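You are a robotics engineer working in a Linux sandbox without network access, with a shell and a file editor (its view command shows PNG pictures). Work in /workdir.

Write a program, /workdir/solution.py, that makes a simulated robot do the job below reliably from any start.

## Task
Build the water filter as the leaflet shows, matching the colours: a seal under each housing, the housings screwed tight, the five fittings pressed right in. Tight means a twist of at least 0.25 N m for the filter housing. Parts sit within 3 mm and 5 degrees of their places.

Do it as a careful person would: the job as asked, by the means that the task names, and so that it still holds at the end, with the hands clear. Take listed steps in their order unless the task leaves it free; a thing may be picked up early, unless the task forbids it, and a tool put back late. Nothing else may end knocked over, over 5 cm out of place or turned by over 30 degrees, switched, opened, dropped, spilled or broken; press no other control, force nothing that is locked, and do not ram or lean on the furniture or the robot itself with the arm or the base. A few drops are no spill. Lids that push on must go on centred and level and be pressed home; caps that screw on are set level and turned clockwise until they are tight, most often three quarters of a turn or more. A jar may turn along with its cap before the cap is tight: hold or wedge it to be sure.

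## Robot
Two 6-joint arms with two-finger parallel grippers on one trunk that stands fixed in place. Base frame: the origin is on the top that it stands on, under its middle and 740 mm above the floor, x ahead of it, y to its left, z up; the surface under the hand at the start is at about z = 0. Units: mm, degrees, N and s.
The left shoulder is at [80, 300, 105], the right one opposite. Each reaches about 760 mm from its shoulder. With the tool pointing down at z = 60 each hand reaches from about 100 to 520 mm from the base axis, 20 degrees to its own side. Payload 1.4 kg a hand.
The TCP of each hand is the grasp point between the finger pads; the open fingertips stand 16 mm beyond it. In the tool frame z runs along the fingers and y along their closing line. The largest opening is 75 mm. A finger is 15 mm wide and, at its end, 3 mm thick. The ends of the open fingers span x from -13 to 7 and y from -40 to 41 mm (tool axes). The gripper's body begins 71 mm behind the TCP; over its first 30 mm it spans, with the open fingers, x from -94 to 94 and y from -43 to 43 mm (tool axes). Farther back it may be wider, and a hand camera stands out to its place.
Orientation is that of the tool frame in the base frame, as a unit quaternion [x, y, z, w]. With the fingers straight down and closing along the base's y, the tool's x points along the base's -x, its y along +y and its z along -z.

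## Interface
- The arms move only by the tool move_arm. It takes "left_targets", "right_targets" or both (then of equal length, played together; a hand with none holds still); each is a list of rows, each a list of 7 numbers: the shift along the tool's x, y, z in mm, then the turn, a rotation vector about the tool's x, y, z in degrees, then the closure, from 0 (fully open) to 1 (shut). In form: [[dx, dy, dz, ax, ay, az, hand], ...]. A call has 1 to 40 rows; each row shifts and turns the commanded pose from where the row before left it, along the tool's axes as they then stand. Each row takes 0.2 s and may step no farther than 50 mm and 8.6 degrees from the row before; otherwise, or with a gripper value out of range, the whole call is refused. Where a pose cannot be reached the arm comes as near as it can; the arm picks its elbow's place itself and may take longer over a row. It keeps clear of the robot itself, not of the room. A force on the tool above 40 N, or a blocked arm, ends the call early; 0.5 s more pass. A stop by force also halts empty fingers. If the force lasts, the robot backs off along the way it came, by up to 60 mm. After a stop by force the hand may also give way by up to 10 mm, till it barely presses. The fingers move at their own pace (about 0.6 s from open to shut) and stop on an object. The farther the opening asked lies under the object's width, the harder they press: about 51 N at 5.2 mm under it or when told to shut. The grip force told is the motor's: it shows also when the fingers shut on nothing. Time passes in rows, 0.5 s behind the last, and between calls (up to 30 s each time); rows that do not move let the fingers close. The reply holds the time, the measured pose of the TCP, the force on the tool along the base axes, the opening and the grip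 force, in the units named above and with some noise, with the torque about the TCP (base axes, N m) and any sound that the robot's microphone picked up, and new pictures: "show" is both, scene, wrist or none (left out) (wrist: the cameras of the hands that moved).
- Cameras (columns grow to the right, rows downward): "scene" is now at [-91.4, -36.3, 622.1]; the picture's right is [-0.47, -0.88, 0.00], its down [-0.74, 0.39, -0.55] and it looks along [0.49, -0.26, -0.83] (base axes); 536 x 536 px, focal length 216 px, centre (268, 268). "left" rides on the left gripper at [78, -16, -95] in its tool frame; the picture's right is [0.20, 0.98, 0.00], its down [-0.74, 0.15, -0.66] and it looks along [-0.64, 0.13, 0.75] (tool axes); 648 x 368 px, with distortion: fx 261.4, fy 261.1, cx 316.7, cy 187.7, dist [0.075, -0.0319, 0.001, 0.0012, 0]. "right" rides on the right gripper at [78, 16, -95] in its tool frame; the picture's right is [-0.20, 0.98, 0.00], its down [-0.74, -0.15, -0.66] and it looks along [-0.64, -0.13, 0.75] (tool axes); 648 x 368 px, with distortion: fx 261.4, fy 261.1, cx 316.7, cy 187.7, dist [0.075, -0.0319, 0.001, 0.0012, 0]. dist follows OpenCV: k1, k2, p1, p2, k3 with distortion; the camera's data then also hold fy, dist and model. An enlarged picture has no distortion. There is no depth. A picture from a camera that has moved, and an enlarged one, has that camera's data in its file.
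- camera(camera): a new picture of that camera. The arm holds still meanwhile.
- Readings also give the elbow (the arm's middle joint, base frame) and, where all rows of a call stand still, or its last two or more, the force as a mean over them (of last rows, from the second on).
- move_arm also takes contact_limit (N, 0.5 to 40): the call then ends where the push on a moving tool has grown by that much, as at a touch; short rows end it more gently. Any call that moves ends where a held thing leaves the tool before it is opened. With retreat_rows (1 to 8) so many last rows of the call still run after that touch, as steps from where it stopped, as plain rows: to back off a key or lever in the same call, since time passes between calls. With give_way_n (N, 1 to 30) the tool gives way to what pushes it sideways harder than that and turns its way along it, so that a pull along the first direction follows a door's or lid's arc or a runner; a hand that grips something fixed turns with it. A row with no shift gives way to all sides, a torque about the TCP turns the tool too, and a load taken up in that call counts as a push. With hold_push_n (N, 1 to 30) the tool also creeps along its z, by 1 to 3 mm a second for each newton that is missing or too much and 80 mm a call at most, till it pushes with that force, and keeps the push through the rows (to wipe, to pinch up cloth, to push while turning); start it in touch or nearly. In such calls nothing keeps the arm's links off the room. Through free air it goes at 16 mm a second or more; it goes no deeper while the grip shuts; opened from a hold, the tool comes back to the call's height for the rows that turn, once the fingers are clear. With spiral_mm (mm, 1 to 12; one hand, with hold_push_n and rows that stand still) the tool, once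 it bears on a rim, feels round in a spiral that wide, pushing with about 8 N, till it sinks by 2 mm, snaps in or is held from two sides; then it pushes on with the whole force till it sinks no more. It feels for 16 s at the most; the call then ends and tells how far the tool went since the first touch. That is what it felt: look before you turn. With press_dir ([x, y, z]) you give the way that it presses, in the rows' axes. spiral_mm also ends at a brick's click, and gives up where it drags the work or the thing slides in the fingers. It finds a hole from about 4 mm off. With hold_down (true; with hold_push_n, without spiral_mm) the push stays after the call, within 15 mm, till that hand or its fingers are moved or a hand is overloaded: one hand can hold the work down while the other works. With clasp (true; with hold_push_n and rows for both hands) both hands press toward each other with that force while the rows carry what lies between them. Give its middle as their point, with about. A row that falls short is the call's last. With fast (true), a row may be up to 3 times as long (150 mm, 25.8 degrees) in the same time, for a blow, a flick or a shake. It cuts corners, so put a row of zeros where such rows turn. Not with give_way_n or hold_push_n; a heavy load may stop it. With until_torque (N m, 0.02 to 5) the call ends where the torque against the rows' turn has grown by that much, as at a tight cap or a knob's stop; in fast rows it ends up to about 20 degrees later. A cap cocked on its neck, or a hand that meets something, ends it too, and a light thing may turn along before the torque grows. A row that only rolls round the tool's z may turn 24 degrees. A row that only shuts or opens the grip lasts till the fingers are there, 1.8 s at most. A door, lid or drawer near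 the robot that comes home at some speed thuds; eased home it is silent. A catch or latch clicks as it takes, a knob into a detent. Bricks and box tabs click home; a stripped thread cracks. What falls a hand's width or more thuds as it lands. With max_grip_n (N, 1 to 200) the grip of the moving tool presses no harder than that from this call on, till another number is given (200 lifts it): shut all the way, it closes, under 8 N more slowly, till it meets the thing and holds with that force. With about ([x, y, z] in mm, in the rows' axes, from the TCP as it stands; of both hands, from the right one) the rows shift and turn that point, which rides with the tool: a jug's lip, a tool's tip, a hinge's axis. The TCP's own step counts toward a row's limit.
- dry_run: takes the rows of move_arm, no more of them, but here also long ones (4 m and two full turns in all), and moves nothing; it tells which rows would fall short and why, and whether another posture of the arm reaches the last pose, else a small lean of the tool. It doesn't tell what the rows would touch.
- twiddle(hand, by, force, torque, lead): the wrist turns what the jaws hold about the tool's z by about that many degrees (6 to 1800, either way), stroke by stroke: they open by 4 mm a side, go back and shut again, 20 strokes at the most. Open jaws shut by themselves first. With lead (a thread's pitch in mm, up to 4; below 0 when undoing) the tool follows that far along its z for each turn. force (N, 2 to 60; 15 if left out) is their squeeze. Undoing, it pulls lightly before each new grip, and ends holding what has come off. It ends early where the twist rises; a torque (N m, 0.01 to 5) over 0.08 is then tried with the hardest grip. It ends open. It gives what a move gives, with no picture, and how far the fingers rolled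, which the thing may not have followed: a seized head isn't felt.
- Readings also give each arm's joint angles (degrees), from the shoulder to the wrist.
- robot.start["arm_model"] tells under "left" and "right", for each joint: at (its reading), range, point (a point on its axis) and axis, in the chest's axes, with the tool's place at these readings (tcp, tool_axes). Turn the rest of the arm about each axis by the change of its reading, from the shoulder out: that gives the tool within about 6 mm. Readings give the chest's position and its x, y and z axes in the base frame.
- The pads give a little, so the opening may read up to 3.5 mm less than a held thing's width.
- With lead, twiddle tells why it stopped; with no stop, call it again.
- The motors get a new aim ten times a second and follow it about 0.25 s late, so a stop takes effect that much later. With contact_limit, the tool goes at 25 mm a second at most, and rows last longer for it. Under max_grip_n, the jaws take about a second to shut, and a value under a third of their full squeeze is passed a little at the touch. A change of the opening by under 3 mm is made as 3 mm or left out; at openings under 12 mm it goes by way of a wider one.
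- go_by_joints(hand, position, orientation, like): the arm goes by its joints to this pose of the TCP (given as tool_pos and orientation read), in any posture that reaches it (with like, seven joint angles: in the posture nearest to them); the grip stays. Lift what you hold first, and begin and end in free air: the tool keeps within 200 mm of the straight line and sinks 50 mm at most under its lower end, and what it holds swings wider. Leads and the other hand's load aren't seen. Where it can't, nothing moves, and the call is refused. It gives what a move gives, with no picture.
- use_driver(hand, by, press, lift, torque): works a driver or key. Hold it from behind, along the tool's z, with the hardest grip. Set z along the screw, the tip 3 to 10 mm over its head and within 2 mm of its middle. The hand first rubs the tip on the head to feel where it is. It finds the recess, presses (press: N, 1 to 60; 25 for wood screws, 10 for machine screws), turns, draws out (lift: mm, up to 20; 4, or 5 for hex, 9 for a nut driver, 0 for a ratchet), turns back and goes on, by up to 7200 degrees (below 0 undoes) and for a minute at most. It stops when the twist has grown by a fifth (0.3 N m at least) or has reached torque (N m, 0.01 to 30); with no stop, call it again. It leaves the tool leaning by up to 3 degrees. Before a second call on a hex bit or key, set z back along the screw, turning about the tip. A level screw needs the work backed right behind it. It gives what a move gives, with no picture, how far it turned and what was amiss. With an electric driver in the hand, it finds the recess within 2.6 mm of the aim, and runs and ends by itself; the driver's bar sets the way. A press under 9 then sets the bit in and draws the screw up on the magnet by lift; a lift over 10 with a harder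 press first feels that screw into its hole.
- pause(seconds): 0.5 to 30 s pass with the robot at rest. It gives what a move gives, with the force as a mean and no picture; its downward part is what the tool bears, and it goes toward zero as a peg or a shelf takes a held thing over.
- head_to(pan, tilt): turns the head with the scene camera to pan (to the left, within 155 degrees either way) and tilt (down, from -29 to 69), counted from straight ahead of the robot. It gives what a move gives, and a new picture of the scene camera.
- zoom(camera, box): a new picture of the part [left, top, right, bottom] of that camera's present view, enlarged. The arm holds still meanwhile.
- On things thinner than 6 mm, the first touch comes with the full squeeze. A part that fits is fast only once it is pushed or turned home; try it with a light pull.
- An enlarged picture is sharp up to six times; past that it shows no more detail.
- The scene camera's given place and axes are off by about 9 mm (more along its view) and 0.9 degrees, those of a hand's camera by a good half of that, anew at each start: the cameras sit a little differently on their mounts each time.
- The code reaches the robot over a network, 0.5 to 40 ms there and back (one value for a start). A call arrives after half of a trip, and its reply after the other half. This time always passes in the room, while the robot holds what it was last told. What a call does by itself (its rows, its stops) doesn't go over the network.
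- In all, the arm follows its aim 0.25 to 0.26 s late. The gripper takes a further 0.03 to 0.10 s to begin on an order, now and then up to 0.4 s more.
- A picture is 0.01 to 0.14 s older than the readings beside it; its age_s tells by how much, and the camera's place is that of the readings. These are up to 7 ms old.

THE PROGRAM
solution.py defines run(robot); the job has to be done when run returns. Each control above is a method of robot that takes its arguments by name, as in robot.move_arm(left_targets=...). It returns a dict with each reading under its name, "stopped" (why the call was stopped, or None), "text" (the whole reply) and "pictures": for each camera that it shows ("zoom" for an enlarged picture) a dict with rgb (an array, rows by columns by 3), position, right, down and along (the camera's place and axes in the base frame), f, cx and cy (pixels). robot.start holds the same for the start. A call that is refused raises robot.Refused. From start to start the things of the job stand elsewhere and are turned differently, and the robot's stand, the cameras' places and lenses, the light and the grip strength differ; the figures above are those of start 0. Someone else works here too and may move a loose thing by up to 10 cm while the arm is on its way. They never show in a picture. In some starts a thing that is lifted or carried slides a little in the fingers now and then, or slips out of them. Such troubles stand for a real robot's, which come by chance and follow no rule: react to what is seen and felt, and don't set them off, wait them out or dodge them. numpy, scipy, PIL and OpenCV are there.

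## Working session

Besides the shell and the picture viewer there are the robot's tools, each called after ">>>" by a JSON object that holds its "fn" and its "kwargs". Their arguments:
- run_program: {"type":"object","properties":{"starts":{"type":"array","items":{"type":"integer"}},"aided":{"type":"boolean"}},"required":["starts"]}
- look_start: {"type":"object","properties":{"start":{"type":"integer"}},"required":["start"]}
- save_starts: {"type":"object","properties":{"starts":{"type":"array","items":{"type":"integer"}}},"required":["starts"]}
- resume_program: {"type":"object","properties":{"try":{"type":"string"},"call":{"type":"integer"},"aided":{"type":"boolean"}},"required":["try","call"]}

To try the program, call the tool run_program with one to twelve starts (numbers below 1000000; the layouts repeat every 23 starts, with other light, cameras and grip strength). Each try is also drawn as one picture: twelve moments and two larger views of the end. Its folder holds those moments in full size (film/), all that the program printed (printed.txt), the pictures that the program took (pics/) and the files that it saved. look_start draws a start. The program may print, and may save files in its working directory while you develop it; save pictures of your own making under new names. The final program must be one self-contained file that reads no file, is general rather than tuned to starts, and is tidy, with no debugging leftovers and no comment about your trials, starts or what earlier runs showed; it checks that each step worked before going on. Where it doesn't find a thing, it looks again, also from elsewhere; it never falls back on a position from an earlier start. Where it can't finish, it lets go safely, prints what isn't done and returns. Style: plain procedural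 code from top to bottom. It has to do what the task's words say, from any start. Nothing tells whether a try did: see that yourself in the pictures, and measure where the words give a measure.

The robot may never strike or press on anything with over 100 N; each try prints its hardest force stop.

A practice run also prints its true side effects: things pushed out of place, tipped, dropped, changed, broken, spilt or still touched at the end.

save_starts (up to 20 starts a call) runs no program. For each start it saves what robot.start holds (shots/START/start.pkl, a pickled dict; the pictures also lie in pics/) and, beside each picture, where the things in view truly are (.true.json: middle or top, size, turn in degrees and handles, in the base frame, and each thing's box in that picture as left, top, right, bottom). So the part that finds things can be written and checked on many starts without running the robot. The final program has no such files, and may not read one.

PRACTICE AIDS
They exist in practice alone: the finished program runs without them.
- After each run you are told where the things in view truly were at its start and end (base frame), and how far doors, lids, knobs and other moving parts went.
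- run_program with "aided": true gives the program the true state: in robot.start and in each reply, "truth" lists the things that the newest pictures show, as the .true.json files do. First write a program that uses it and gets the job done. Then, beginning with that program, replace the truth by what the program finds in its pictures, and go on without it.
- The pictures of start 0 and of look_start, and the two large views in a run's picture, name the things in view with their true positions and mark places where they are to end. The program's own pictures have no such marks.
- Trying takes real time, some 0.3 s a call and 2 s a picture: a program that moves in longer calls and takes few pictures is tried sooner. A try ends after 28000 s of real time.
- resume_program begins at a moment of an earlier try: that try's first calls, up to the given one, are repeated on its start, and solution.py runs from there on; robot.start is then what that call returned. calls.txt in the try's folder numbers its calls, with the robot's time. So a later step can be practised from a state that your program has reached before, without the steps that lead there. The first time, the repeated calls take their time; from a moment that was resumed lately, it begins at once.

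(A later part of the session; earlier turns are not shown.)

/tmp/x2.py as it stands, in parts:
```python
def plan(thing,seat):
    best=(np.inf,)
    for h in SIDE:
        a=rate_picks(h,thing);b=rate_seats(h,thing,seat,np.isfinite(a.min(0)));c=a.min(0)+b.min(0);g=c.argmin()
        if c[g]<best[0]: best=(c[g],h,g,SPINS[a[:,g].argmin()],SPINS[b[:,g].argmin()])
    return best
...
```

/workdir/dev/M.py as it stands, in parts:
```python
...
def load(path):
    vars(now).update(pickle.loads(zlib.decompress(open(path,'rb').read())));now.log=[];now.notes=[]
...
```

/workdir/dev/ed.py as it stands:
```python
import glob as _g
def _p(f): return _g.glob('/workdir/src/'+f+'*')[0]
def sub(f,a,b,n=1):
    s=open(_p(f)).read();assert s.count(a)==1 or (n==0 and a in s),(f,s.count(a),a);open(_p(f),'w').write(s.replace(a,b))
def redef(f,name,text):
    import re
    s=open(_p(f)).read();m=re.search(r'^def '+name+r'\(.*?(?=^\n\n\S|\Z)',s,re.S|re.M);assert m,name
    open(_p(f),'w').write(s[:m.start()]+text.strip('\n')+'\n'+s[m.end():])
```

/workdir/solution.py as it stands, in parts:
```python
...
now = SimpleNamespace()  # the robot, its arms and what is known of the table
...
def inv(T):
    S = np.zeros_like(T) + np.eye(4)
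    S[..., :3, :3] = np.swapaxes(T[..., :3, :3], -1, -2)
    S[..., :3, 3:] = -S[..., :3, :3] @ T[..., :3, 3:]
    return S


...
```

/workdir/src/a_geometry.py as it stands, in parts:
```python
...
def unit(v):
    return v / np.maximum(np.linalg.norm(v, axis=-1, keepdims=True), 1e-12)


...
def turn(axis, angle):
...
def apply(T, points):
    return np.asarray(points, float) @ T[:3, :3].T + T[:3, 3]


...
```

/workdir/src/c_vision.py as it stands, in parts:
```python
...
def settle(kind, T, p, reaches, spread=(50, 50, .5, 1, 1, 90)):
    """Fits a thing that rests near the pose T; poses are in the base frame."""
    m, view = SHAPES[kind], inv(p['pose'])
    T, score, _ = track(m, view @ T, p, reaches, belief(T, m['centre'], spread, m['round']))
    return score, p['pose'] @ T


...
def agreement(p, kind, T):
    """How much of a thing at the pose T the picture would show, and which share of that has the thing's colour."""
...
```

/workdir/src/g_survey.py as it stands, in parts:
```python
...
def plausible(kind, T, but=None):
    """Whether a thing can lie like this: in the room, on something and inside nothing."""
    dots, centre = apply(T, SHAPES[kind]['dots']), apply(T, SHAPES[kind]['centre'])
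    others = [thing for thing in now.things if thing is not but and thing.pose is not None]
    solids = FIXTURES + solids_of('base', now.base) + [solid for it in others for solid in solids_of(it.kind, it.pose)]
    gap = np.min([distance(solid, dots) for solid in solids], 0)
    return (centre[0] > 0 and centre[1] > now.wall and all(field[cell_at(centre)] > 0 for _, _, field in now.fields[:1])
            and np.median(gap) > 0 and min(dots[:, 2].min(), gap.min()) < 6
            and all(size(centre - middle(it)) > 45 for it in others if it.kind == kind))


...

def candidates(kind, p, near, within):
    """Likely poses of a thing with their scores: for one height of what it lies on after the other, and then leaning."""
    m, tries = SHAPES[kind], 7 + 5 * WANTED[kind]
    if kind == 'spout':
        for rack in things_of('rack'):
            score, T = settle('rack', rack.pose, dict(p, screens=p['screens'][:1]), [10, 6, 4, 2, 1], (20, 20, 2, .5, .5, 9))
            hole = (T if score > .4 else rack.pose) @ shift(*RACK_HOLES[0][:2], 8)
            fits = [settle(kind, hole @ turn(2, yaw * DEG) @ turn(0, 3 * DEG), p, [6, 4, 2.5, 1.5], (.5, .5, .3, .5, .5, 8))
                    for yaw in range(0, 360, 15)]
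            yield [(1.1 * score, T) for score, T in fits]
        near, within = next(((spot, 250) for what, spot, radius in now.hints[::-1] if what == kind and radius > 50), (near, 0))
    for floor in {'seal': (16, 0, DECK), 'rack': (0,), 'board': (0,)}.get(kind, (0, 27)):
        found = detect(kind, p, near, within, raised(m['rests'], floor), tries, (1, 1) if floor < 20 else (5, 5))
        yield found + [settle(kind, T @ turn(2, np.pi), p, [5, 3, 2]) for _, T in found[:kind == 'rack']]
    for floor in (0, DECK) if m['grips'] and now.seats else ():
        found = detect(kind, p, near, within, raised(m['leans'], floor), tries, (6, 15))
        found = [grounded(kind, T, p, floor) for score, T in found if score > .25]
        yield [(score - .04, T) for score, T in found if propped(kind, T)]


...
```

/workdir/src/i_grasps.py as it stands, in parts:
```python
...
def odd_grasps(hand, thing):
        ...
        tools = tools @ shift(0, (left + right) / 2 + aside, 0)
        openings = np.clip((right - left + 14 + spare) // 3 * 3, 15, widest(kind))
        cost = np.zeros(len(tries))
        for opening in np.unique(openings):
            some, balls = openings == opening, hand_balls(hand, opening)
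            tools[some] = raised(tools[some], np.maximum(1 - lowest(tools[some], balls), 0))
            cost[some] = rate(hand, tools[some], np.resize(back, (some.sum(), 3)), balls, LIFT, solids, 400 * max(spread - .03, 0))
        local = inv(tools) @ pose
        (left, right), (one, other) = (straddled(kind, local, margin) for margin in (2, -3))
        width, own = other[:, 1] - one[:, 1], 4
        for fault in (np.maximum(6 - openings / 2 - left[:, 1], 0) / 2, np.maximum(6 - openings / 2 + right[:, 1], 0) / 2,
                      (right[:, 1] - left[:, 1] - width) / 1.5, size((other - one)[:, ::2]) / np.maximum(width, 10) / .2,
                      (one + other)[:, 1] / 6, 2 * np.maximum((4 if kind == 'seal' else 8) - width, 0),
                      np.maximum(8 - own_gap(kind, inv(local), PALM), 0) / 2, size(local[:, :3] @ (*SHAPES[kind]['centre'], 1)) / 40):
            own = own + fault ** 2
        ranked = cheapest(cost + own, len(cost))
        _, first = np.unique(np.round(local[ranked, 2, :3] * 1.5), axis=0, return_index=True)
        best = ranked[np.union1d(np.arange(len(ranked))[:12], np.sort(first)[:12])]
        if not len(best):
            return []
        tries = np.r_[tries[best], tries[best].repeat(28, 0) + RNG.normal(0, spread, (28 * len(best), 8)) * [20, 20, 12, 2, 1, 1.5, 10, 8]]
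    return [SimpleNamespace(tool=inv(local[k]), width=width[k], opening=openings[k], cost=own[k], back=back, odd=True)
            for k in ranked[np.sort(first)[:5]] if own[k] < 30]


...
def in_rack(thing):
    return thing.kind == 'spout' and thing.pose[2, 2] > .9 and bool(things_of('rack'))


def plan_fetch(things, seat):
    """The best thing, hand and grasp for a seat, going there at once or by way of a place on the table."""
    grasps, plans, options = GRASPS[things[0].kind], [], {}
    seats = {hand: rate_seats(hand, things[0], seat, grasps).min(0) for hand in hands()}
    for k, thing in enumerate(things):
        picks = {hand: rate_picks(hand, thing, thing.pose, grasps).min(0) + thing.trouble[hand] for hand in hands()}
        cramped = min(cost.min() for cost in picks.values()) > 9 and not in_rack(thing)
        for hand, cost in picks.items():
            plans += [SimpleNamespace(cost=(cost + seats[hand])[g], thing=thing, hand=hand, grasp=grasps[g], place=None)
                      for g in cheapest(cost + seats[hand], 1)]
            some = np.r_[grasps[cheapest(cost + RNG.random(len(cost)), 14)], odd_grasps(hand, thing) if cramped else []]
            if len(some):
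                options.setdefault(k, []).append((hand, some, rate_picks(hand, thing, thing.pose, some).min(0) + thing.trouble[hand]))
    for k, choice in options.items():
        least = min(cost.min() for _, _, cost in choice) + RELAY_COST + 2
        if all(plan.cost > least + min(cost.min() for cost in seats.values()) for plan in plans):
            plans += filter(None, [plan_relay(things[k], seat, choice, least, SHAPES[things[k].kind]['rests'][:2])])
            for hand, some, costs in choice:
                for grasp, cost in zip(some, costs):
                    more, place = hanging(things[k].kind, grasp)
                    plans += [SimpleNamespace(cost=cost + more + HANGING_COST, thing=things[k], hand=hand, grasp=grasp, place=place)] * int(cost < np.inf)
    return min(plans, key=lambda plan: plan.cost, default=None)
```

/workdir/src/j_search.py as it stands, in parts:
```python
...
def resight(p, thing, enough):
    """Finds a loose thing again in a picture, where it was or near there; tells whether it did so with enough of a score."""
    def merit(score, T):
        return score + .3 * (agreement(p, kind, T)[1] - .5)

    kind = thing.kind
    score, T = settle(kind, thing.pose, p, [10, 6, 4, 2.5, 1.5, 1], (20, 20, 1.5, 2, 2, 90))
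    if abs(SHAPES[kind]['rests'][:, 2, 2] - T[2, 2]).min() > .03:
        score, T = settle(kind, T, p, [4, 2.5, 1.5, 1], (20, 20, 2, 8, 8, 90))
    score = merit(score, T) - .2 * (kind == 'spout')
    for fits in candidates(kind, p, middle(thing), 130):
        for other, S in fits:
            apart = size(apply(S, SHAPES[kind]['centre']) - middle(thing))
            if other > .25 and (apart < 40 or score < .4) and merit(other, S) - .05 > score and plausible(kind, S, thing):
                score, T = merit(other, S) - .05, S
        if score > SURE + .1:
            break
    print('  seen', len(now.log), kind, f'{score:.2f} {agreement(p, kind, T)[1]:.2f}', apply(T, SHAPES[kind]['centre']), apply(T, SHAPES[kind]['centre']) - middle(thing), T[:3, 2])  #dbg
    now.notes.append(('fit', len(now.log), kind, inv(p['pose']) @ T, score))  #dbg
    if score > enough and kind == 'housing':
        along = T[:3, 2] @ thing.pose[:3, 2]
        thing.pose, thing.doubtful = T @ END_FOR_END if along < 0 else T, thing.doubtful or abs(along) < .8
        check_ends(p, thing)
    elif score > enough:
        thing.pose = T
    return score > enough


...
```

View /tmp/a.png

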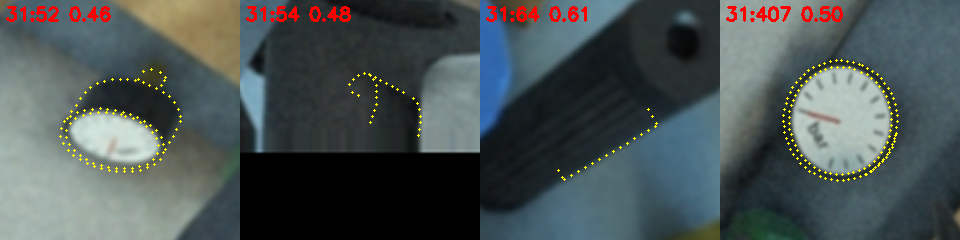

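```bash
cd /workdir && cat dev/scan.py; grep -n "enough" src/*.py | cut -c1-140; for r in runs/04[356]_*; do echo "$r $(grep -c '^  search' $r/trace.txt) $(sed '/prepared\|GROUP/q' $r/trace.txt | grep -E '^  (search|found)' | awk '$1=="search" && !s {s=1; printf "missing %s %s %s: ", $4,$5,$6} $1=="found" && $2>20 {printf "%s@%s=%s ", $3,$2,$4}')"; done
```

```text
# offline: the planning costs of each seat in turn, from 'prepared' states
exec(open('/workdir/dev/M.py').read())
import io,contextlib
cv2.setNumThreads(1)
for run in sys.argv[1:]:
    d=glob.glob('/workdir/runs/'+run+'*')[0]
    n=[int(l.split()[1]) for l in open(d+'/trace.txt') if l.startswith('==') and 'prepared' in l]
    if not n: continue
    at(run,n[0]);plan_job();out=[]
    for seat in now.seats[:14]:
        loose=[t for t in things_of(seat.kind) if not t.seat]
        if not loose: out.append(seat.kind[:3]+' none');continue
        t0=time.time();plan=plan_fetch(loose,seat)
        g=GRASPS[seat.kind];s=min(rate_seats(h,loose[0],seat,g).min() for h in hands())
        pk=min(rate_picks(h,t,t.pose,g).min() for h in hands() for t in loose)
        th=plan.thing if plan else loose[0]
        out.append(f"{seat.kind[:3]} "+(f"{plan.cost:.0f}{'r'*(plan.place is not None)}{'o'*plan.grasp.odd}" if plan else 'X')+(f'({pk:.0f}+{s:.0f})' if not plan or plan.cost>8 else ''))
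        th.seat=seat;seat.thing=th;th.pose=now.base@seat.pose@shift(0,0,5*(seat.kind=='housing'))
    print(run,now.base[:2,3].round(),round(np.degrees(np.arctan2(now.base[1,0],now.base[0,0]))),' | '.join(out),flush=True)
src/b_shapes.py:68:    return dict(faces=faces, normal=normal, area=size(area), colour=colour, rough=.3, enough=.5, one=one, other=other,
src/b_shapes.py:198:SHAPES['base'].update(rests=np.eye(4)[None], enough=.18)
src/b_shapes.py:201:WHOLE_BASE['enough'] = .25
src/c_vision.py:163:    return T, score * min(1, .4 + .6 * c['share'] / m['enough']), info
src/i_grasps.py:213:def plan_relay(thing, seat, options, enough, rests):
src/i_grasps.py:234:        if best and batch and best.cost < enough + min(cost.min() for cost in seats.values()) + batch / 2:
src/j_search.py:89:def resight(p, thing, enough):
src/j_search.py:90:    """Finds a loose thing again in a picture, where it was or near there; tells whether it did so with enough of a score
src/j_search.py:108:    if score > enough and kind == 'housing':
src/j_search.py:112:    elif score > enough:
src/j_search.py:114:    return score > enough
runs/043_start23 0 0.86@rack=[ 0.80@board=[ 0.73@seal=[ 0.72@seal=[ 0.67@seal=[ 0.78@yellow=[ 0.67@orange=[ 0.87@housing=[277.9 0.78@housing=[487.8 0.73@housing=[ 0.81@black=[ 0.81@knob=[ 0.76@bung=[ 0.74@elbow=[ 0.60@gauge=[ 0.77@spout=[ 
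runs/043_start24 3 0.78@rack=[ 0.63@board=[ 0.69@seal=[ 0.69@seal=[ 0.63@seal=[413.4 0.74@yellow=[ 0.76@orange=[497.8 0.79@housing=[227.5 0.73@housing=[269.8 0.69@housing=[438.4 0.86@black=[ 0.57@knob=[ 0.82@bung=[502.6 0.72@elbow=[ 0.72@spout=[ missing ['gauge'] [387.7 19.7: 0.65@gauge=[ 
runs/043_start25 3 0.86@rack=[ 0.81@board=[ 0.67@seal=[ 0.67@seal=[ 0.65@seal=[ 0.79@yellow=[ 0.79@orange=[ 0.85@housing=[282.4 0.83@housing=[488.6 0.75@housing=[ 0.87@black=[ 0.59@knob=[ 0.89@bung=[ 0.85@elbow=[ 0.82@spout=[ missing ['gauge'] [330.4 37.5: 0.75@gauge=[ 
runs/043_start26 7 0.90@rack=[ 0.62@board=[ 0.77@seal=[ 0.71@seal=[412.6 0.71@seal=[ 0.78@yellow=[ 0.72@orange=[482.2 0.80@housing=[485.2 0.80@housing=[221.2 0.78@housing=[348.5 0.79@black=[401.6 0.52@bung=[ 0.67@elbow=[ 0.61@gauge=[ 0.66@spout=[ missing ['knob'] [ 390.5: 0.60@knob=[ 
runs/043_start27 7 0.71@rack=[ 0.72@board=[ 0.71@seal=[ 0.69@seal=[413. 0.65@seal=[ 0.82@yellow=[537.6 0.67@orange=[143.4 0.77@housing=[142. 0.75@housing=[321.4 0.72@housing=[438.3 0.86@black=[491.3 0.92@bung=[ 0.66@elbow=[ 0.63@gauge=[ missing ['knob', 'spout'] [: 0.66@knob=[ 0.65@spout=[ 
runs/043_start28 6 0.78@rack=[ 0.62@board=[ 0.75@seal=[ 0.72@seal=[ 0.68@seal=[ 0.77@yellow=[431. 0.67@orange=[280.4 0.79@housing=[143.8 0.78@housing=[276.4 0.59@housing=[409.4 0.83@black=[ 0.82@knob=[ 0.89@bung=[ 0.64@elbow=[ 0.79@spout=[ missing ['gauge'] [332.4 132.2: 0.53@gauge=[ 
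runs/043_start29 2 0.87@rack=[ 0.75@board=[ 0.77@seal=[ 0.76@seal=[441.8 0.74@seal=[ 0.75@yellow=[ 0.71@orange=[ 0.74@housing=[165.6 0.69@housing=[307.3 0.64@housing=[486.4 0.64@black=[144.3 0.68@knob=[ 0.93@bung=[ 0.73@elbow=[ 0.72@spout=[ missing ['gauge'] [322.3 180.7: 0.56@gauge=[ 
runs/043_start30 10 0.80@rack=[ 0.65@board=[466.1 0.64@seal=[466.3 0.58@seal=[466.6 0.56@seal=[ 0.76@yellow=[150. 0.76@orange=[328.3 0.88@housing=[153.5 0.79@housing=[422.9 0.78@housing=[290.5 0.66@black=[85.7 0.90@bung=[ 0.82@elbow=[ 0.58@gauge=[ 0.77@spout=[ missing ['knob'] [ 300.: 0.64@knob=[ 
runs/043_start31 130 0.92@rack=[ 0.77@board=[ 0.69@seal=[ 0.68@seal=[ 0.61@seal=[423.1 0.79@yellow=[293.4 0.77@orange=[473.4 0.89@housing=[207. 0.74@housing=[322.5 0.63@housing=[458.5 0.79@black=[383.1 0.83@knob=[ 0.91@bung=[ 0.77@elbow=[ 0.71@spout=[ missing ['gauge'] [ 291.2: 
runs/043_start32 8 0.86@rack=[ 0.71@board=[ 0.75@seal=[437.5 0.66@seal=[ 0.63@seal=[ 0.64@yellow=[516.9 0.68@orange=[144. 0.84@housing=[422.5 0.82@housing=[258.8 0.77@housing=[440.7 0.59@black=[495.8 0.86@knob=[ 0.95@bung=[ 0.81@elbow=[ 0.67@spout=[ missing ['gauge'] [391.9 199.7: 
runs/043_start33 0 0.86@rack=[ 0.80@board=[ 0.69@seal=[ 0.65@seal=[ 0.64@seal=[ 0.76@yellow=[ 0.69@orange=[ 0.87@housing=[114.2 0.85@housing=[464.2 0.84@housing=[285. 0.56@black=[ 0.52@knob=[ 0.88@bung=[ 0.78@elbow=[ 0.57@gauge=[ 0.77@spout=[ 
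runs/043_start34 10 0.83@rack=[ 0.76@board=[ 0.75@seal=[ 0.70@seal=[ 0.66@seal=[426. 0.74@yellow=[ 0.76@orange=[506.2 0.84@housing=[369.3 0.75@housing=[262.4 0.62@housing=[113.9 0.60@black=[460.8 0.74@knob=[ 0.92@bung=[ 0.71@elbow=[ 0.60@gauge=[ 0.68@spout=[ 
runs/045_start35 0 0.86@rack=[ 0.73@board=[ 0.74@seal=[425.9 0.71@seal=[ 0.65@seal=[ 0.75@yellow=[502.8 0.73@orange=[ 0.82@housing=[123.1 0.79@housing=[541.4 0.77@housing=[427.7 0.54@black=[260.1 0.81@knob=[ 0.91@bung=[ 0.74@elbow=[ 0.55@gauge=[ 0.82@spout=[ 
runs/045_start36 2 0.89@rack=[ 0.77@board=[ 0.76@seal=[ 0.63@seal=[ 0.61@seal=[438.1 0.59@yellow=[399.4 0.82@housing=[120.8 0.79@housing=[502.5 0.78@housing=[240.7 0.79@black=[495.7 0.60@bung=[ 0.64@elbow=[ 0.57@gauge=[ 0.62@spout=[ missing ['orange', 'knob'] [: 0.65@knob=[ 0.66@orange=[324. 
runs/045_start37 115 0.77@rack=[ 0.71@board=[ 0.69@seal=[ 0.67@seal=[435.9 0.64@seal=[ 0.74@yellow=[490. 0.63@orange=[ 0.81@housing=[244.7 0.74@housing=[265.1 0.55@housing=[474.2 0.59@black=[375.8 0.89@knob=[ 0.86@bung=[ 0.85@elbow=[ 0.55@gauge=[133.3 0.63@spout=[ 
runs/045_start38 101 0.86@rack=[ 0.72@board=[ 0.69@seal=[ 0.67@seal=[ 0.66@seal=[450.3 0.78@yellow=[186.2 0.72@orange=[ 0.79@housing=[509.1 0.77@housing=[393.8 0.67@housing=[280.5 0.65@black=[125.8 0.70@knob=[ 0.82@bung=[ 0.83@elbow=[ 0.66@spout=[ missing ['gauge'] [ 287.3: 
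runs/045_start39 0 0.82@rack=[ 0.72@board=[ 0.78@seal=[ 0.71@seal=[421.6 0.68@seal=[ 0.77@yellow=[119.3 0.71@orange=[434.7 0.85@housing=[163.7 0.81@housing=[486.5 0.80@housing=[296.9 0.85@black=[ 0.81@knob=[ 0.83@bung=[ 0.66@elbow=[ 0.58@gauge=[ 0.72@spout=[ 
runs/045_start40 17 0.84@rack=[ 0.79@board=[ 0.62@seal=[ 0.61@seal=[ 0.57@seal=[ 0.78@yellow=[ 0.75@housing=[ 0.60@housing=[402.7 0.63@black=[239.5 0.78@knob=[ 0.95@bung=[ 0.64@elbow=[ 0.81@spout=[ missing ['orange', 'housing', 'gauge']: 0.55@orange=[470.6 0.59@housing=[318.1 0.60@black=[233.4 
runs/045_start41 32 0.84@rack=[ 0.65@board=[439.1 0.76@seal=[ 0.74@seal=[440.4 0.64@seal=[435.2 0.74@yellow=[164.5 0.68@orange=[ 0.85@housing=[162.2 0.82@housing=[335.8 0.69@housing=[474. 0.62@black=[163. 0.91@bung=[ 0.59@gauge=[510.8 0.66@spout=[ missing ['knob', 'elbow'] [: 0.72@elbow=[ 
runs/045_start42 27 0.87@rack=[ 0.69@board=[429.5 0.73@seal=[ 0.68@seal=[429.6 0.66@seal=[430.4 0.73@yellow=[189.5 0.67@orange=[314.2 0.81@housing=[114.2 0.74@housing=[391.4 0.62@housing=[511.2 0.56@black=[397.1 0.72@knob=[ 0.80@bung=[ 0.84@elbow=[ 0.54@gauge=[ 0.55@spout=[ 
runs/045_start43 21 0.88@rack=[ 0.74@board=[ 0.70@seal=[ 0.64@seal=[ 0.62@seal=[ 0.70@yellow=[220.6 0.68@orange=[ 0.86@housing=[478.3 0.78@housing=[ 0.76@housing=[332.8 0.61@black=[ 0.58@knob=[ 0.82@bung=[ 0.62@spout=[ missing ['elbow', 'gauge'] [: 0.81@elbow=[ 
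runs/045_start44 0 0.86@rack=[ 0.79@board=[ 0.67@seal=[ 0.64@seal=[ 0.64@seal=[ 0.79@yellow=[ 0.80@orange=[ 0.81@housing=[321.7 0.76@housing=[138.1 0.68@housing=[453.6 0.84@black=[475.9 0.85@knob=[ 0.92@bung=[ 0.76@elbow=[ 0.55@gauge=[ 0.82@spout=[ 
runs/045_start45 0 0.81@rack=[ 0.77@board=[ 0.68@seal=[ 0.64@seal=[ 0.59@seal=[424.7 0.71@yellow=[137. 0.71@orange=[269. 0.85@housing=[357.3 0.82@housing=[140.6 0.75@housing=[472. 0.86@black=[509.4 0.80@knob=[ 0.90@bung=[ 0.76@elbow=[ 0.58@gauge=[ 0.68@spout=[ 
runs/045_start46 1 0.89@rack=[ 0.82@board=[ 0.62@seal=[ 0.62@seal=[ 0.61@seal=[ 0.75@yellow=[ 0.68@orange=[ 0.86@housing=[268.9 0.82@housing=[ 0.74@housing=[478.6 0.81@knob=[ 0.78@bung=[ 0.66@elbow=[ 0.59@gauge=[ 0.76@spout=[ missing ['black'] [ 468.1: 0.68@black=[ 
runs/046_start23 0 
runs/046_start24 27 missing ['gauge'] [ 309.1: gauge@68=0.56 
runs/046_start25 4 missing ['gauge'] [319.9 80.5: gauge@61=0.61 
runs/046_start26 32 missing ['bung'] [415.1 177.3: bung@50=0.79 
runs/046_start27 59 missing ['spout'] [ 415.9: spout@72=0.60 
runs/046_start28 17 missing ['gauge'] [351. 187.6: gauge@57=0.57 
runs/046_start29 10 missing ['gauge'] [ 418.3: gauge@49=0.62 
runs/046_start30 0 
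runs/046_start31 5 missing ['gauge'] [ 384.7: gauge@64=0.61 
runs/046_start32 0 
runs/046_start33 10 
runs/046_start34 4 
```

```bash
cd /workdir && cat > /tmp/e.py <<'E'
exec(open('/workdir/dev/ed.py').read())
sub('g', """def candidates(kind, p, near, within):""", """def dial_bonus(p, kind, T):
    \"\"\"What the face of a gauge at this pose adds to its score; its thin, dark rim hardly shows.\"\"\"
    return kind == 'gauge' and .4 * max(unit(apply(inv(T), p['pose'][:3, 3]))[2], 0) * (agreement(p, kind, T)[1] - .5)


def candidates(kind, p, near, within):""")
sub('g', """        yield found + [settle(kind, T @ turn(2, np.pi), p, [5, 3, 2]) for _, T in found[:kind == 'rack']]""",
"""        found += [settle(kind, T @ turn(2, np.pi), p, [5, 3, 2]) for _, T in found[:kind == 'rack']]
        yield [(score + dial_bonus(p, kind, T), T) for score, T in found]""")
sub('j', "    score = merit(score, T) - .2 * (kind == 'spout')", "    score = merit(score, T) + dial_bonus(p, kind, T) - .2 * (kind == 'spout')")
sub('g', "return (centre[0] > 0 and centre[1] > now.wall and all(", "return (0 < centre[0] < 720 and now.wall < centre[1] < 420 and all(")
sub('i', "> 9 and not in_rack(thing)", "> 18 and not in_rack(thing)")
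sub('i', "for margin in (2, -3))", "for margin in (2, -4))")
sub('i', "width, own = other[:, 1] - one[:, 1], 4", "width, own = other[:, 1] - one[:, 1], 14")
sub('i', "if own[k] < 30]", "if own[k] < 40]")
E
python /tmp/e.py; (python dev/reseen.py 046_start31:gauge:52,54 2>&1 | tail -2) & python dev/hard.py 046_start31:gauge:52 2>&1 | tail; wait
```

```text
046_start31:gauge:52 0.52 [ 371.23 -410.97   18.23] [ 0. -0.  1.]
   plan (np.float64(15.3), 'right', '', '', array([ 0.5 ,  0.  , -0.87]), array([-16.  ,   0.  ,  38.71]))
31 52 26.4s  | 0.52[ 371 -411  18]1.00 0.29[ 270 -137  19]1.00 | 0.22[ 251 -159  45]1.00 0.18[ 273 -166  41]0.51 | 0.46[ 372 -415  18]0.99 0.34[ 376 -425  15]0.68 | 
31 54 52.7s  | 0.53[ 367 -417  18]1.00 0.34[ 298 -375  17]0.00 | 0.48[  5 -276  40]0.53 0.44[ 305 -370  44]0.11 | 0.35[ 372 -422  18]0.93 0.34[ 426 -413  25]-0.80 | 0.44[  9 -276  46]0.71 0.40[  9 -270  53]-0.44
```

```bash
cd /workdir && for s in 24 27; do echo "#### $s"; python dev/tt.py 046_start$s 230 900 gauge,spout 'held|travel|off |measured|turn|push| at |search|drift|review|MISS|STROKE' | cut -c1-150 | sed -n '/PLAN [0-9]* gauge/,$p' | grep -v "TRUE.*XXX" | awk '!(/TRUE/ && last ~ /TRUE/ && ++k%3) {print} {last=$0}' | head -75; done
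```

```text
#### 24
PLAN 375 gauge 51.3 left [146.5 -368.6 18.6] relay odd [0.5 -0.5 -0.8] [-2.8 11. 27.1] [0 0 -40]
 seen 379 gauge 0.72 0.82 [145.7 -365. 22.2] [-0.8 3.6 3.6] [0. 0. 1.]
PLAN 380 gauge 42.6 right [145.7 -365. 22.2] relay odd [-0.3 -0. -0.9] [26.7 2. 43.] [0 0 -40]
 seen 383 gauge 0.72 0.82 [144.5 -365.4 19.3] [-1.2 -0.4 -2.9] [0. 0. 1.]
PLAN 384 gauge 56.0 left [144.5 -365.4 19.3] relay odd [0.5 -0.4 -0.8] [-2.5 11.5 27.9] [0 0 -40]
 seen 388 gauge 0.72 0.82 [145.9 -364.8 22.1] [1.4 0.6 2.7] [0. 0. 1.]
Setback: the gauge cannot be reached
PLAN 391 gauge 38.6 right [145.9 -364.8 22.1] relay odd [-0.2 -0. -1.] [11.9 1. 44.8] [0 0 -40]
 seen 394 gauge 0.70 0.82 [144.8 -365.3 19.6] [-1.1 -0.5 -2.4] [0. 0. 1.]
PLAN 395 gauge 67.5 left [144.8 -365.3 19.6] relay odd [0.5 -0.4 -0.8] [-11.8 4.8 30.2] [0 0 -40]
 seen 401 gauge 0.73 0.84 [145.4 -365. 22.] [0.7 0.3 2.3] [0. 0. 1.]
PLAN 402 gauge 42.1 left [145.4 -365. 22.] relay odd [-0.7 -0.6 -0.4] [16.4 15.6 32.2] [0 0 -40]
 seen 406 gauge 0.99 0.94 [146.6 -367. 24.] [1.2 -2. 2.] [0. 0. 1.]
PLAN 407 gauge 52.9 left [146.6 -367. 24.] relay odd [-0.7 -0.6 -0.3] [14.4 21.5 29.7] [0 0 -40]
 seen 409 gauge 1.01 0.97 [146.8 -367.3 23.9] [0.1 -0.3 -0.1] [0. 0. 1.]
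PLAN 410 gauge 45.9 right [146.8 -367.3 23.9] relay odd [-0.3 -0.1 -0.9] [25.7 2.8 40.] [0 0 -40]
 seen 413 gauge 0.66 0.82 [144.7 -364.6 20.4] [-2.1 2.7 -3.5] [0. 0. 1.]
PLAN 414 gauge 55.8 right [144.7 -364.6 20.4] relay odd [-0.3 -0.1 -0.9] [29.6 4.8 33.6] [0 0 -40]
 seen 418 gauge 0.70 0.82 [144.8 -366.1 18.9] [0.1 -1.5 -1.5] [0. 0. 1.]
Setback: the gauge does not keep still
PLAN 420 gauge 48.2 right [144.8 -366.1 18.9] relay odd [-0.3 -0. -1.] [16.1 -0.8 44.1] [0 0 -40]
 seen 423 gauge 0.71 0.83 [144.8 -365.9 18.3] [0.1 0.2 -0.6] [0. 0. 1.]
PLAN 424 gauge 53.0 left [144.8 -365.9 18.3] relay odd [0.5 -0.5 -0.8] [-2.5 13.6 25.8] [0 0 -40]
 seen 430 gauge 0.78 0.85 [145.5 -364.9 21.9] [0.7 0.9 3.6] [0. 0. 1.]
PLAN 431 gauge 45.6 right [145.5 -364.9 21.9] relay odd [-0.2 -0. -1.] [12.1 2.4 42.3] [0 0 -40]
 seen 436 gauge 0.66 0.81 [144.2 -364.5 19.1] [-1.3 0.4 -2.9] [0. 0. 1.]
PLAN 437 gauge 46.4 right [144.2 -364.5 19.1] relay odd [-0.2 -0.1 -1.] [16.9 3.3 45.6] [0 0 -40]
 seen 439 gauge 0.72 0.82 [144.9 -366. 18.5] [0.7 -1.4 -0.5] [0. 0. 1.]
PLAN 440 gauge 55.0 left [144.9 -366. 18.5] relay odd [0.5 -0.5 -0.8] [-2. 13.2 26.8] [0 0 -40]
 seen 444 gauge 0.78 0.87 [145.6 -364.7 22.2] [0.7 1.2 3.7] [0. 0. 1.]
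PLAN 445 gauge 41.0 left [145.6 -364.7 22.2] relay odd [-0.7 -0.6 -0.3] [14.7 18.4 30.5] [0 0 -40]
 seen 449 gauge 1.01 0.93 [146.6 -366.7 23.7] [1.1 -2. 1.5] [0. 0. 1.]
 grip 454 0.0 31.449837 [-1. -0.3 -4.] [-0.4 2.7 0.8]
Setback: the fingers missed the gauge
   TRUE 454 gauge [ 144 -373   17] yaw -75 tilt 90 z [-5.0, 39.0]
PLAN 458 gauge 63.3 left [146.6 -366.7 23.7] relay odd [0.5 -0.6 -0.6] [-13. 12.4 38.3] [0 0 -40]
 seen 462 gauge 0.83 0.83 [142.5 -378.8 17.] [-4.1 -12.1 -6.7] [-1. -0.3 0.]
PLAN 463 gauge 62.6 right [142.5 -378.8 17.] relay odd [0.9 -0. 0.5] [-33.2 2.6 -4.8] [0 0 -40]
Setback: there is no clear way
PLAN 468 gauge 68.8 right [142.5 -378.8 17.] relay odd [0.9 -0.2 0.2] [-26.1 12.1 -4.5] [0 0 -40]
   TRUE 470 spout [ 240 -337   75] yaw -105 tilt 4 z [5.0, 146.0]
 seen 471 gauge 0.59 0.82 [140.8 -375.5 16.3] [-1.7 3.3 -0.8] [-1. -0.2 0.]
PLAN 472 gauge 59.9 left [140.8 -375.5 16.3] relay odd [0.9 0.4 0.2] [-0.1 -2.3 11.5] [0 0 -40]
Setback: there is no clear way
Setback: the gauge cannot be reached
Setback: the gauge cannot be reached
Setback: GAVE UP gauge
== 477 gave up cpu 547 t 1439
== 477 done gauge cpu 547 t 1439
PLAN 478 elbow 21.4 right [511.6 -162.9 8.9] relay odd [1. -0.1 0.] [-13.9 1. 19.1] [0 0 -40]
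 seen 481 elbow 0.49 0.62 [511.3 -165.3 8.8] [-0.3 -2.4 -0.1] [0.4 -0.9 -0.]
 seen 483 elbow 0.96 0.95 [511.7 -164.1 8.4] [0.1 -1.1 -0.5] [0.5 -0.9 -0.]
 grip 489 0.0 12.479043 [2.5 -9.4 -3.7] [-1.1 -1.5 -0.3]
Setback: the fingers missed the elbow
PLAN 493 elbow 24.6 right [511.7 -164.1 8.4] relay odd [1. 0.2 0.] [-16.4 -3.9 12.8] [0 0 -40]
 seen 496 elbow 0.63 0.89 [524.1 -165.8 8.4] [12.5 -1.7 -0.] [0.4 -0.9 0.]
PLAN 497 elbow 26.7 right [524.1 -165.8 8.4] relay odd [-0.1 -1. 0.3] [22.3 25.9 -1.9] [0 0 -40]
 seen 501 elbow 0.72 0.92 [524.6 -164.5 7.5] [0.4 1.3 -0.9] [0.4 -0.9 0.]
 grip 506 11.9 11.344016 [0. -0.2 -3.7] [-4.4 -0.1 4.]
 LAY 508 15.3 [290.7 131.4 8.9] [0.7 -0.8 0.]
DROP 509 elbow [508.5 -69.1 152.]
Setback: the elbow has slipped out
 found 526 elbow 0.80 [484.5 -28.5 8.9] [0.2 -1. -0.]
PLAN 526 elbow 19.2 right [484.5 -28.5 8.9] relay odd [1. -0.1 -0.3] [-1.4 0.8 11.2] [0 0 -40]
 seen 529 elbow 0.59 0.95 [484.9 -29.7 8.4] [0.4 -1.1 -0.4] [0.2 -1. 0.]
PLAN 530 elbow 20.4 right [484.9 -29.7 8.4] relay odd [1. -0.1 -0.2] [2.7 0.7 11.9] [0 0 -40]
 seen 532 elbow 0.79 0.97 [485.1 -29. 7.8] [0.2 0.6 -0.6] [0.2 -1. 0.]
 grip 536 9.0 8.2224655 [-1.5 0.4 -0.3] [-2.6 -4.3 -0.1]
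 LAY 538 15.1 [138.6 108.4 8.9] [0.4 -0.9 0.]
 seen 544 elbow 0.87 0.98 [149. 91.9 9.5] [1.9 2.2 0.6] [0.4 -0.9 0.]
PLAN 545 elbow 11.2 right [149. 91.9 9.5] [0.9 0. -0.5] [-26.8 7.6 28.] [0 0 -28]
 seen 548 elbow 0.69 0.81 [148.2 93. 9.6] [-0.8 1.1 0.1] [0.4 -0.9 0.]
 grip 551 32.5 33 [-0.9 0.5 -1.] [-0.4 -2.7 1.6]
SEAT 553 elbow 9.9 255
== 565 mounted elbow cpu 610 t 1632
#### 27
PLAN 277 gauge 1.3 right [418.8 -379.1 18.2] [0.2 0. -1.] [-5.6 0. 34.5] [0 0 -33]
 seen 281 gauge 0.73 0.63 [417.2 -383.3 15.6] [-1.6 -4.2 -2.6] [0. 0. 1.]
 grip 284 32.6 34 [0.2 -1.6 2.] [2.4 0.5 2.6]
   TRUE 285 gauge [ 431 -373   41] yaw -4 tilt 1 z [22.0, 60.0]
SEAT 286 gauge 1.0 225
DROP 287 gauge [412. -280.3 148.]
   TRUE 287 gauge [ 425 -269  137] yaw -47 tilt 23 z [111.0, 164.0]
 BASE MOVED 290 0.55 [-3.6 2.5 -2. 0.4 -0. -0.2]
Setback: the gauge has slipped out
== 300 mounted gauge cpu 127 t 737
PRESS 300 0.8 right [-0.2 0. -1.] [5.6 0. 39.5]
 seen 316 gauge 0.78 0.83 [358.5 -272.6 18.4] [36. -109.7 -58.7] [-0. -0. -1.]
Setback: the gauge is not in its socket
PLAN 318 gauge 23.6 left [358.5 -272.6 18.4] relay odd [0.6 -0.3 0.7] [2. 1. 9.2] [0 0 -40]
 seen 322 gauge 0.84 0.91 [358.2 -275.7 17.8] [-0.3 -3. -0.6] [-0. 0. -1.]
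PLAN 323 gauge 25.4 left [358.2 -275.7 17.8] relay odd [0.6 -0.3 0.7] [1.2 -0.8 8.9] [0 0 -40]
 seen 327 gauge 0.79 0.90 [357.8 -275. 17.6] [-0.4 0.6 -0.2] [-0. 0. -1.]
PLAN 328 gauge 40.7 right [357.8 -275. 17.6] relay odd [0.4 -0. 0.9] [-4.2 0.9 -10.4] [0 0 -40]
 seen 331 gauge 0.74 0.86 [358.9 -276.3 16.9] [1.1 -1.3 -0.6] [-0. 0. -1.]
 grip 334 32.6 32.61711 [-1.5 -0.2 -0.1] [-1.3 -0.5 1.8]
   TRUE 335 gauge [ 369 -266   42] yaw -118 tilt 180 z [23.0, 60.0]
 LAY 336 47.2 [441.7 47.8 33.6] [0.8 -0.2 -0.5]
   TRUE 337 gauge [457  54  50] yaw -99 tilt 119 z [24.0, 77.0]
 seen 342 gauge 0.64 0.84 [483.6 41.8 17.6] [26.5 -2.2 -6.5] [0. 0. -1.]
PLAN 343 gauge 27.0 right [483.6 41.8 17.6] relay odd [-0.8 0. 0.7] [-2.1 -1.2 1.6] [0 0 -40]
 seen 347 gauge 0.80 0.89 [483.8 41. 17.1] [0.2 -0.8 -0.5] [-0. 0. -1.]
 grip 351 7.4 7.873312 [4.6 1.1 -0.8] [-1.7 -1.8 1.2]
   TRUE 351 gauge [486  50  19] yaw -61 tilt 180 z [0.0, 37.0]
   TRUE 352 gauge [486  49  42] yaw -61 tilt 180 z [23.0, 60.0]
 LAY 353 19.6 [187.7 171.1 17.] [1. -0. 0.]
   TRUE 354 gauge [226 186  70] yaw 94 tilt 83 z [48.0, 92.0]
   TRUE 358 gauge [204 191  17] yaw 91 tilt 90 z [-6.0, 40.0]
 seen 360 gauge 0.57 0.75 [217.4 189.8 16.9] [11.2 19.1 -0.1] [0.9 0.4 -0.]
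 seen 362 gauge 0.76 0.85 [207.7 191. 17.5] [1.5 20.3 0.5] [1. 0. 0.]
PLAN 363 gauge 11.7 left [207.7 191. 17.5] relay [-1. 0. 0.] [32. 0. 11.] [0 0 -33]
 seen 369 gauge 0.77 0.88 [207. 189.7 16.5] [-0.6 -1.3 -1.] [1. -0. -0.]
 grip 372 32.6 34 [0.8 -0.2 0.8] [0.9 -0.5 2.8]
   TRUE 373 gauge [205 192  43] yaw 91 tilt 90 z [21.0, 66.0]
 LAY 374 11.1 [176.4 66.1 17.] [0.8 0.6 0.]
   TRUE 375 gauge [189  80  44] yaw 111 tilt 88 z [24.0, 63.0]
 seen 380 gauge 0.72 0.88 [189.6 79. 15.3] [-1.7 2. -1.7] [0.8 0.6 -0.]
PLAN 381 gauge 11.3 left [189.6 79. 15.3] relay [-1. 0. 0.] [29. 0. 3.] [0 0 -43]
 seen 385 gauge 0.76 0.88 [189.4 79.1 13.5] [-0.2 0. -1.8] [0.8 0.6 -0.]
 grip 392 32.3 34 [0.5 -3.8 -2.7] [0.2 -0.4 5.8]
   TRUE 393 gauge [190  80  38] yaw 126 tilt 90 z [18.0, 59.0]
 LAY 394 11.5 [146.6 81.3 17.] [0.8 0.6 0.]
   TRUE 395 gauge [159  94  42] yaw 111 tilt 87 z [22.0, 63.0]
   TRUE 398 gauge [161  93  17] yaw 127 tilt 90 z [-4.0, 39.0]
 seen 400 gauge 0.61 0.87 [161.8 91.9 17.2] [0.4 -0.7 0.2] [0.8 0.6 -0.]
PLAN 401 gauge 11.3 left [161.8 91.9 17.2] relay [-1. 0. 0.] [32. 0. 3.] [0 0 -43]
 seen 405 gauge 0.64 0.89 [161. 91.3 17.6] [-0.7 -0.5 0.4] [0.8 0.6 0.]
 grip 408 32.6 34 [-0.9 0.1 -0.1] [0.5 -0.9 4.2]
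   TRUE 409 gauge [161  93  40] yaw 127 tilt 90 z [19.0, 62.0]
 LAY 410 11.1 [131.5 61. 17.] [0.9 0.4 0.]
   TRUE 411 gauge [149  70  41] yaw -10 tilt 89 z [24.0, 59.0]
 seen 416 gauge 0.67 0.89 [153.2 61.8 17.1] [4.7 -6.6 0.1] [0.9 0.4 -0.]
Setback: the gauge cannot be brought to its place
PLAN 418 gauge 11.6 left [153.2 61.8 17.1] relay [1. 0. -0.2] [-31.5 0. 13.6] [0 0 -38]
 seen 421 gauge 0.74 0.72 [147.7 60. 17.5] [-5.5 -1.8 0.4] [0.9 0.4 -0.]
 grip 425 32.6 34 [0.3 0.4 -0.8] [-0.4 3.6 5.4]
   TRUE 426 gauge [152  64  39] yaw 113 tilt 90 z [15.0, 62.0]
 LAY 427 11.1 [194.5 75.4 17.] [0.8 0.6 0.]
   TRUE 428 gauge [211  92  40] yaw 126 tilt 90 z [16.0, 64.0]
   TRUE 430 gauge [213  91  17] yaw 126 tilt 90 z [-7.0, 41.0]
 seen 433 gauge 0.61 0.61 [209.3 87.1 16.8] [-0.5 1.3 -0.2] [0.8 0.6 -0.]
PLAN 434 gauge 11.5 left [209.3 87.1 16.8] relay [0.9 0. -0.3] [-30.1 0. 13.9] [0 0 -43]
 seen 438 gauge 0.74 0.69 [209.2 88.6 16.3] [-0.1 1.5 -0.5] [0.8 0.6 0.]
 grip 442 32.6 34 [0.7 2.5 -0.7] [-0.7 1.6 4.]
   TRUE 443 gauge [211  91  41] yaw 125 tilt 90 z [17.0, 65.0]
 LAY 444 11.2 [475.7 214.7 17.] [-0.7 -0.7 0.]
   TRUE 445 gauge [457 206  45] yaw -40 tilt 91 z [20.0, 69.0]
 seen 450 gauge 0.66 0.65 [460. 202.4 14.6] [-3.4 1.6 -2.4] [-0.6 -0.8 0.]
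PLAN 451 gauge 11.6 left [460. 202.4 14.6] relay [-1. 0. -0.2] [31.5 0. 13.6] [0 0 -38]
 seen 455 gauge 0.66 0.73 [457. 202.9 14.1] [-3. 0.5 -0.5] [-0.6 -0.8 0.]
 grip 458 33.0 34 [-0.3 0.2 -0.5] [0. -0.7 3.1]
```

```bash
cd /workdir && cat > /tmp/l.py <<'E'
import glob,re,pickle,numpy as np,collections
R=collections.defaultdict(list)
for d in sorted(glob.glob('/workdir/runs/04[356]_*')):
    log,notes=pickle.load(open(d+'/log.pkl','rb'));plan=None
    L=open(d+'/trace.txt').read().split('\n')
    for i,l in enumerate(L):
        m=re.match(r'PLAN (\d+) (\w+) ([\d.]+) (\w+) (.*)',l)
        if m: plan=m
        m=re.match(r'  grip (\d+) ([\d.]+)',l)
        if m and plan and not L[i+1].startswith('Setback') and plan[2]!='spout':
            n=int(m[1]);h=plan[4]
            try: a,b=log[n-1][2],log[n][2];dz=np.array(b[h+'_tool_pos'])-a[h+'_tool_pos']
            except Exception: continue
            R[plan[2]].append((round(np.linalg.norm(dz-[0,0,25]),1),d[-11:],n,round(b[h+'_ft_force'][2],1)))
for k,v in R.items():
    v.sort();print(k,len(v),v[len(v)//2][0],v[-5:])
E
python /tmp/l.py; grep -E "PLAN.*gauge|Setback" runs/043_start24/trace.txt | cut -c1-150 | head
```

```text
orange 36 3.2 [(np.float64(7.0), '043_start34', 115, -2.0), (np.float64(8.3), '043_start26', 168, -2.1), (np.float64(8.9), '043_start25', 125, -2.3), (np.float64(11.3), '046_start30', 313, -2.8), (np.float64(13.3), '045_start39', 166, -2.3)]
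yellow 29 2.2 [(np.float64(3.5), '046_start23', 372, -1.8), (np.float64(4.4), '045_start44', 130, -1.9), (np.float64(4.9), '045_start36', 132, -3.0), (np.float64(5.1), '045_start43', 138, -2.0), (np.float64(5.6), '045_start35', 123, -1.6)]
black 33 3.9 [(np.float64(6.6), '046_start23', 425, -3.3), (np.float64(7.2), '043_start32', 159, -2.6), (np.float64(7.5), '043_start27', 158, -1.9), (np.float64(7.9), '043_start29', 143, -1.9), (np.float64(11.9), '046_start25', 397, -3.3)]
housing 211 4.3 [(np.float64(13.2), '046_start27', 127, -3.1), (np.float64(14.1), '045_start44', 469, -2.4), (np.float64(14.2), '045_start35', 206, -2.5), (np.float64(14.5), '046_start33', 520, -3.1), (np.float64(14.6), '043_start23', 343, -2.6)]
bung 63 2.6 [(np.float64(6.7), '045_start45', 586, -0.9), (np.float64(7.1), '046_start29', 306, -1.9), (np.float64(7.7), '045_start41', 628, -2.0), (np.float64(8.0), '045_start35', 624, -1.0), (np.float64(9.6), '046_start24', 202, -1.9)]
gauge 42 3.0 [(np.float64(8.1), '045_start45', 629, -1.6), (np.float64(8.7), '043_start23', 743, -1.8), (np.float64(10.3), '046_start26', 396, -3.0), (np.float64(10.7), '046_start26', 419, -2.3), (np.float64(13.5), '045_start46', 635, -2.5)]
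elbow 101 2.5 [(np.float64(7.5), '046_start28', 658, -0.7), (np.float64(8.0), '045_start40', 825, -1.4), (np.float64(8.4), '045_start40', 804, -2.3), (np.float64(20.2), '046_start34', 585, -15.2), (np.float64(20.4), '045_start44', 643, -1.0)]
knob 29 3.5 [(np.float64(5.5), '045_start39', 912, -2.1), (np.float64(6.0), '045_start36', 961, -2.7), (np.float64(6.8), '045_start38', 1191, -1.5), (np.float64(11.7), '045_start36', 1028, -2.0), (np.float64(25.4), '045_start41', 1017, 0.1)]
seal 25 4.0 [(np.float64(5.7), '046_start33', 189, -2.2), (np.float64(6.0), '046_start23', 189, -2.8), (np.float64(9.3), '046_start33', 262, -1.7), (np.float64(12.1), '043_start30', 98, 0.1), (np.float64(14.3), '046_start23', 238, -13.5)]
Setback: the housing does not sit right
Setback: the housing cannot be reached
Setback: the housing cannot be reached
Setback: the housing cannot be reached
Setback: the housing cannot be reached
Setback: the housing cannot be reached
Setback: the housing cannot be reached
Setback: the housing cannot be reached
Setback: the housing cannot be reached
Setback: the housing cannot be reached
```

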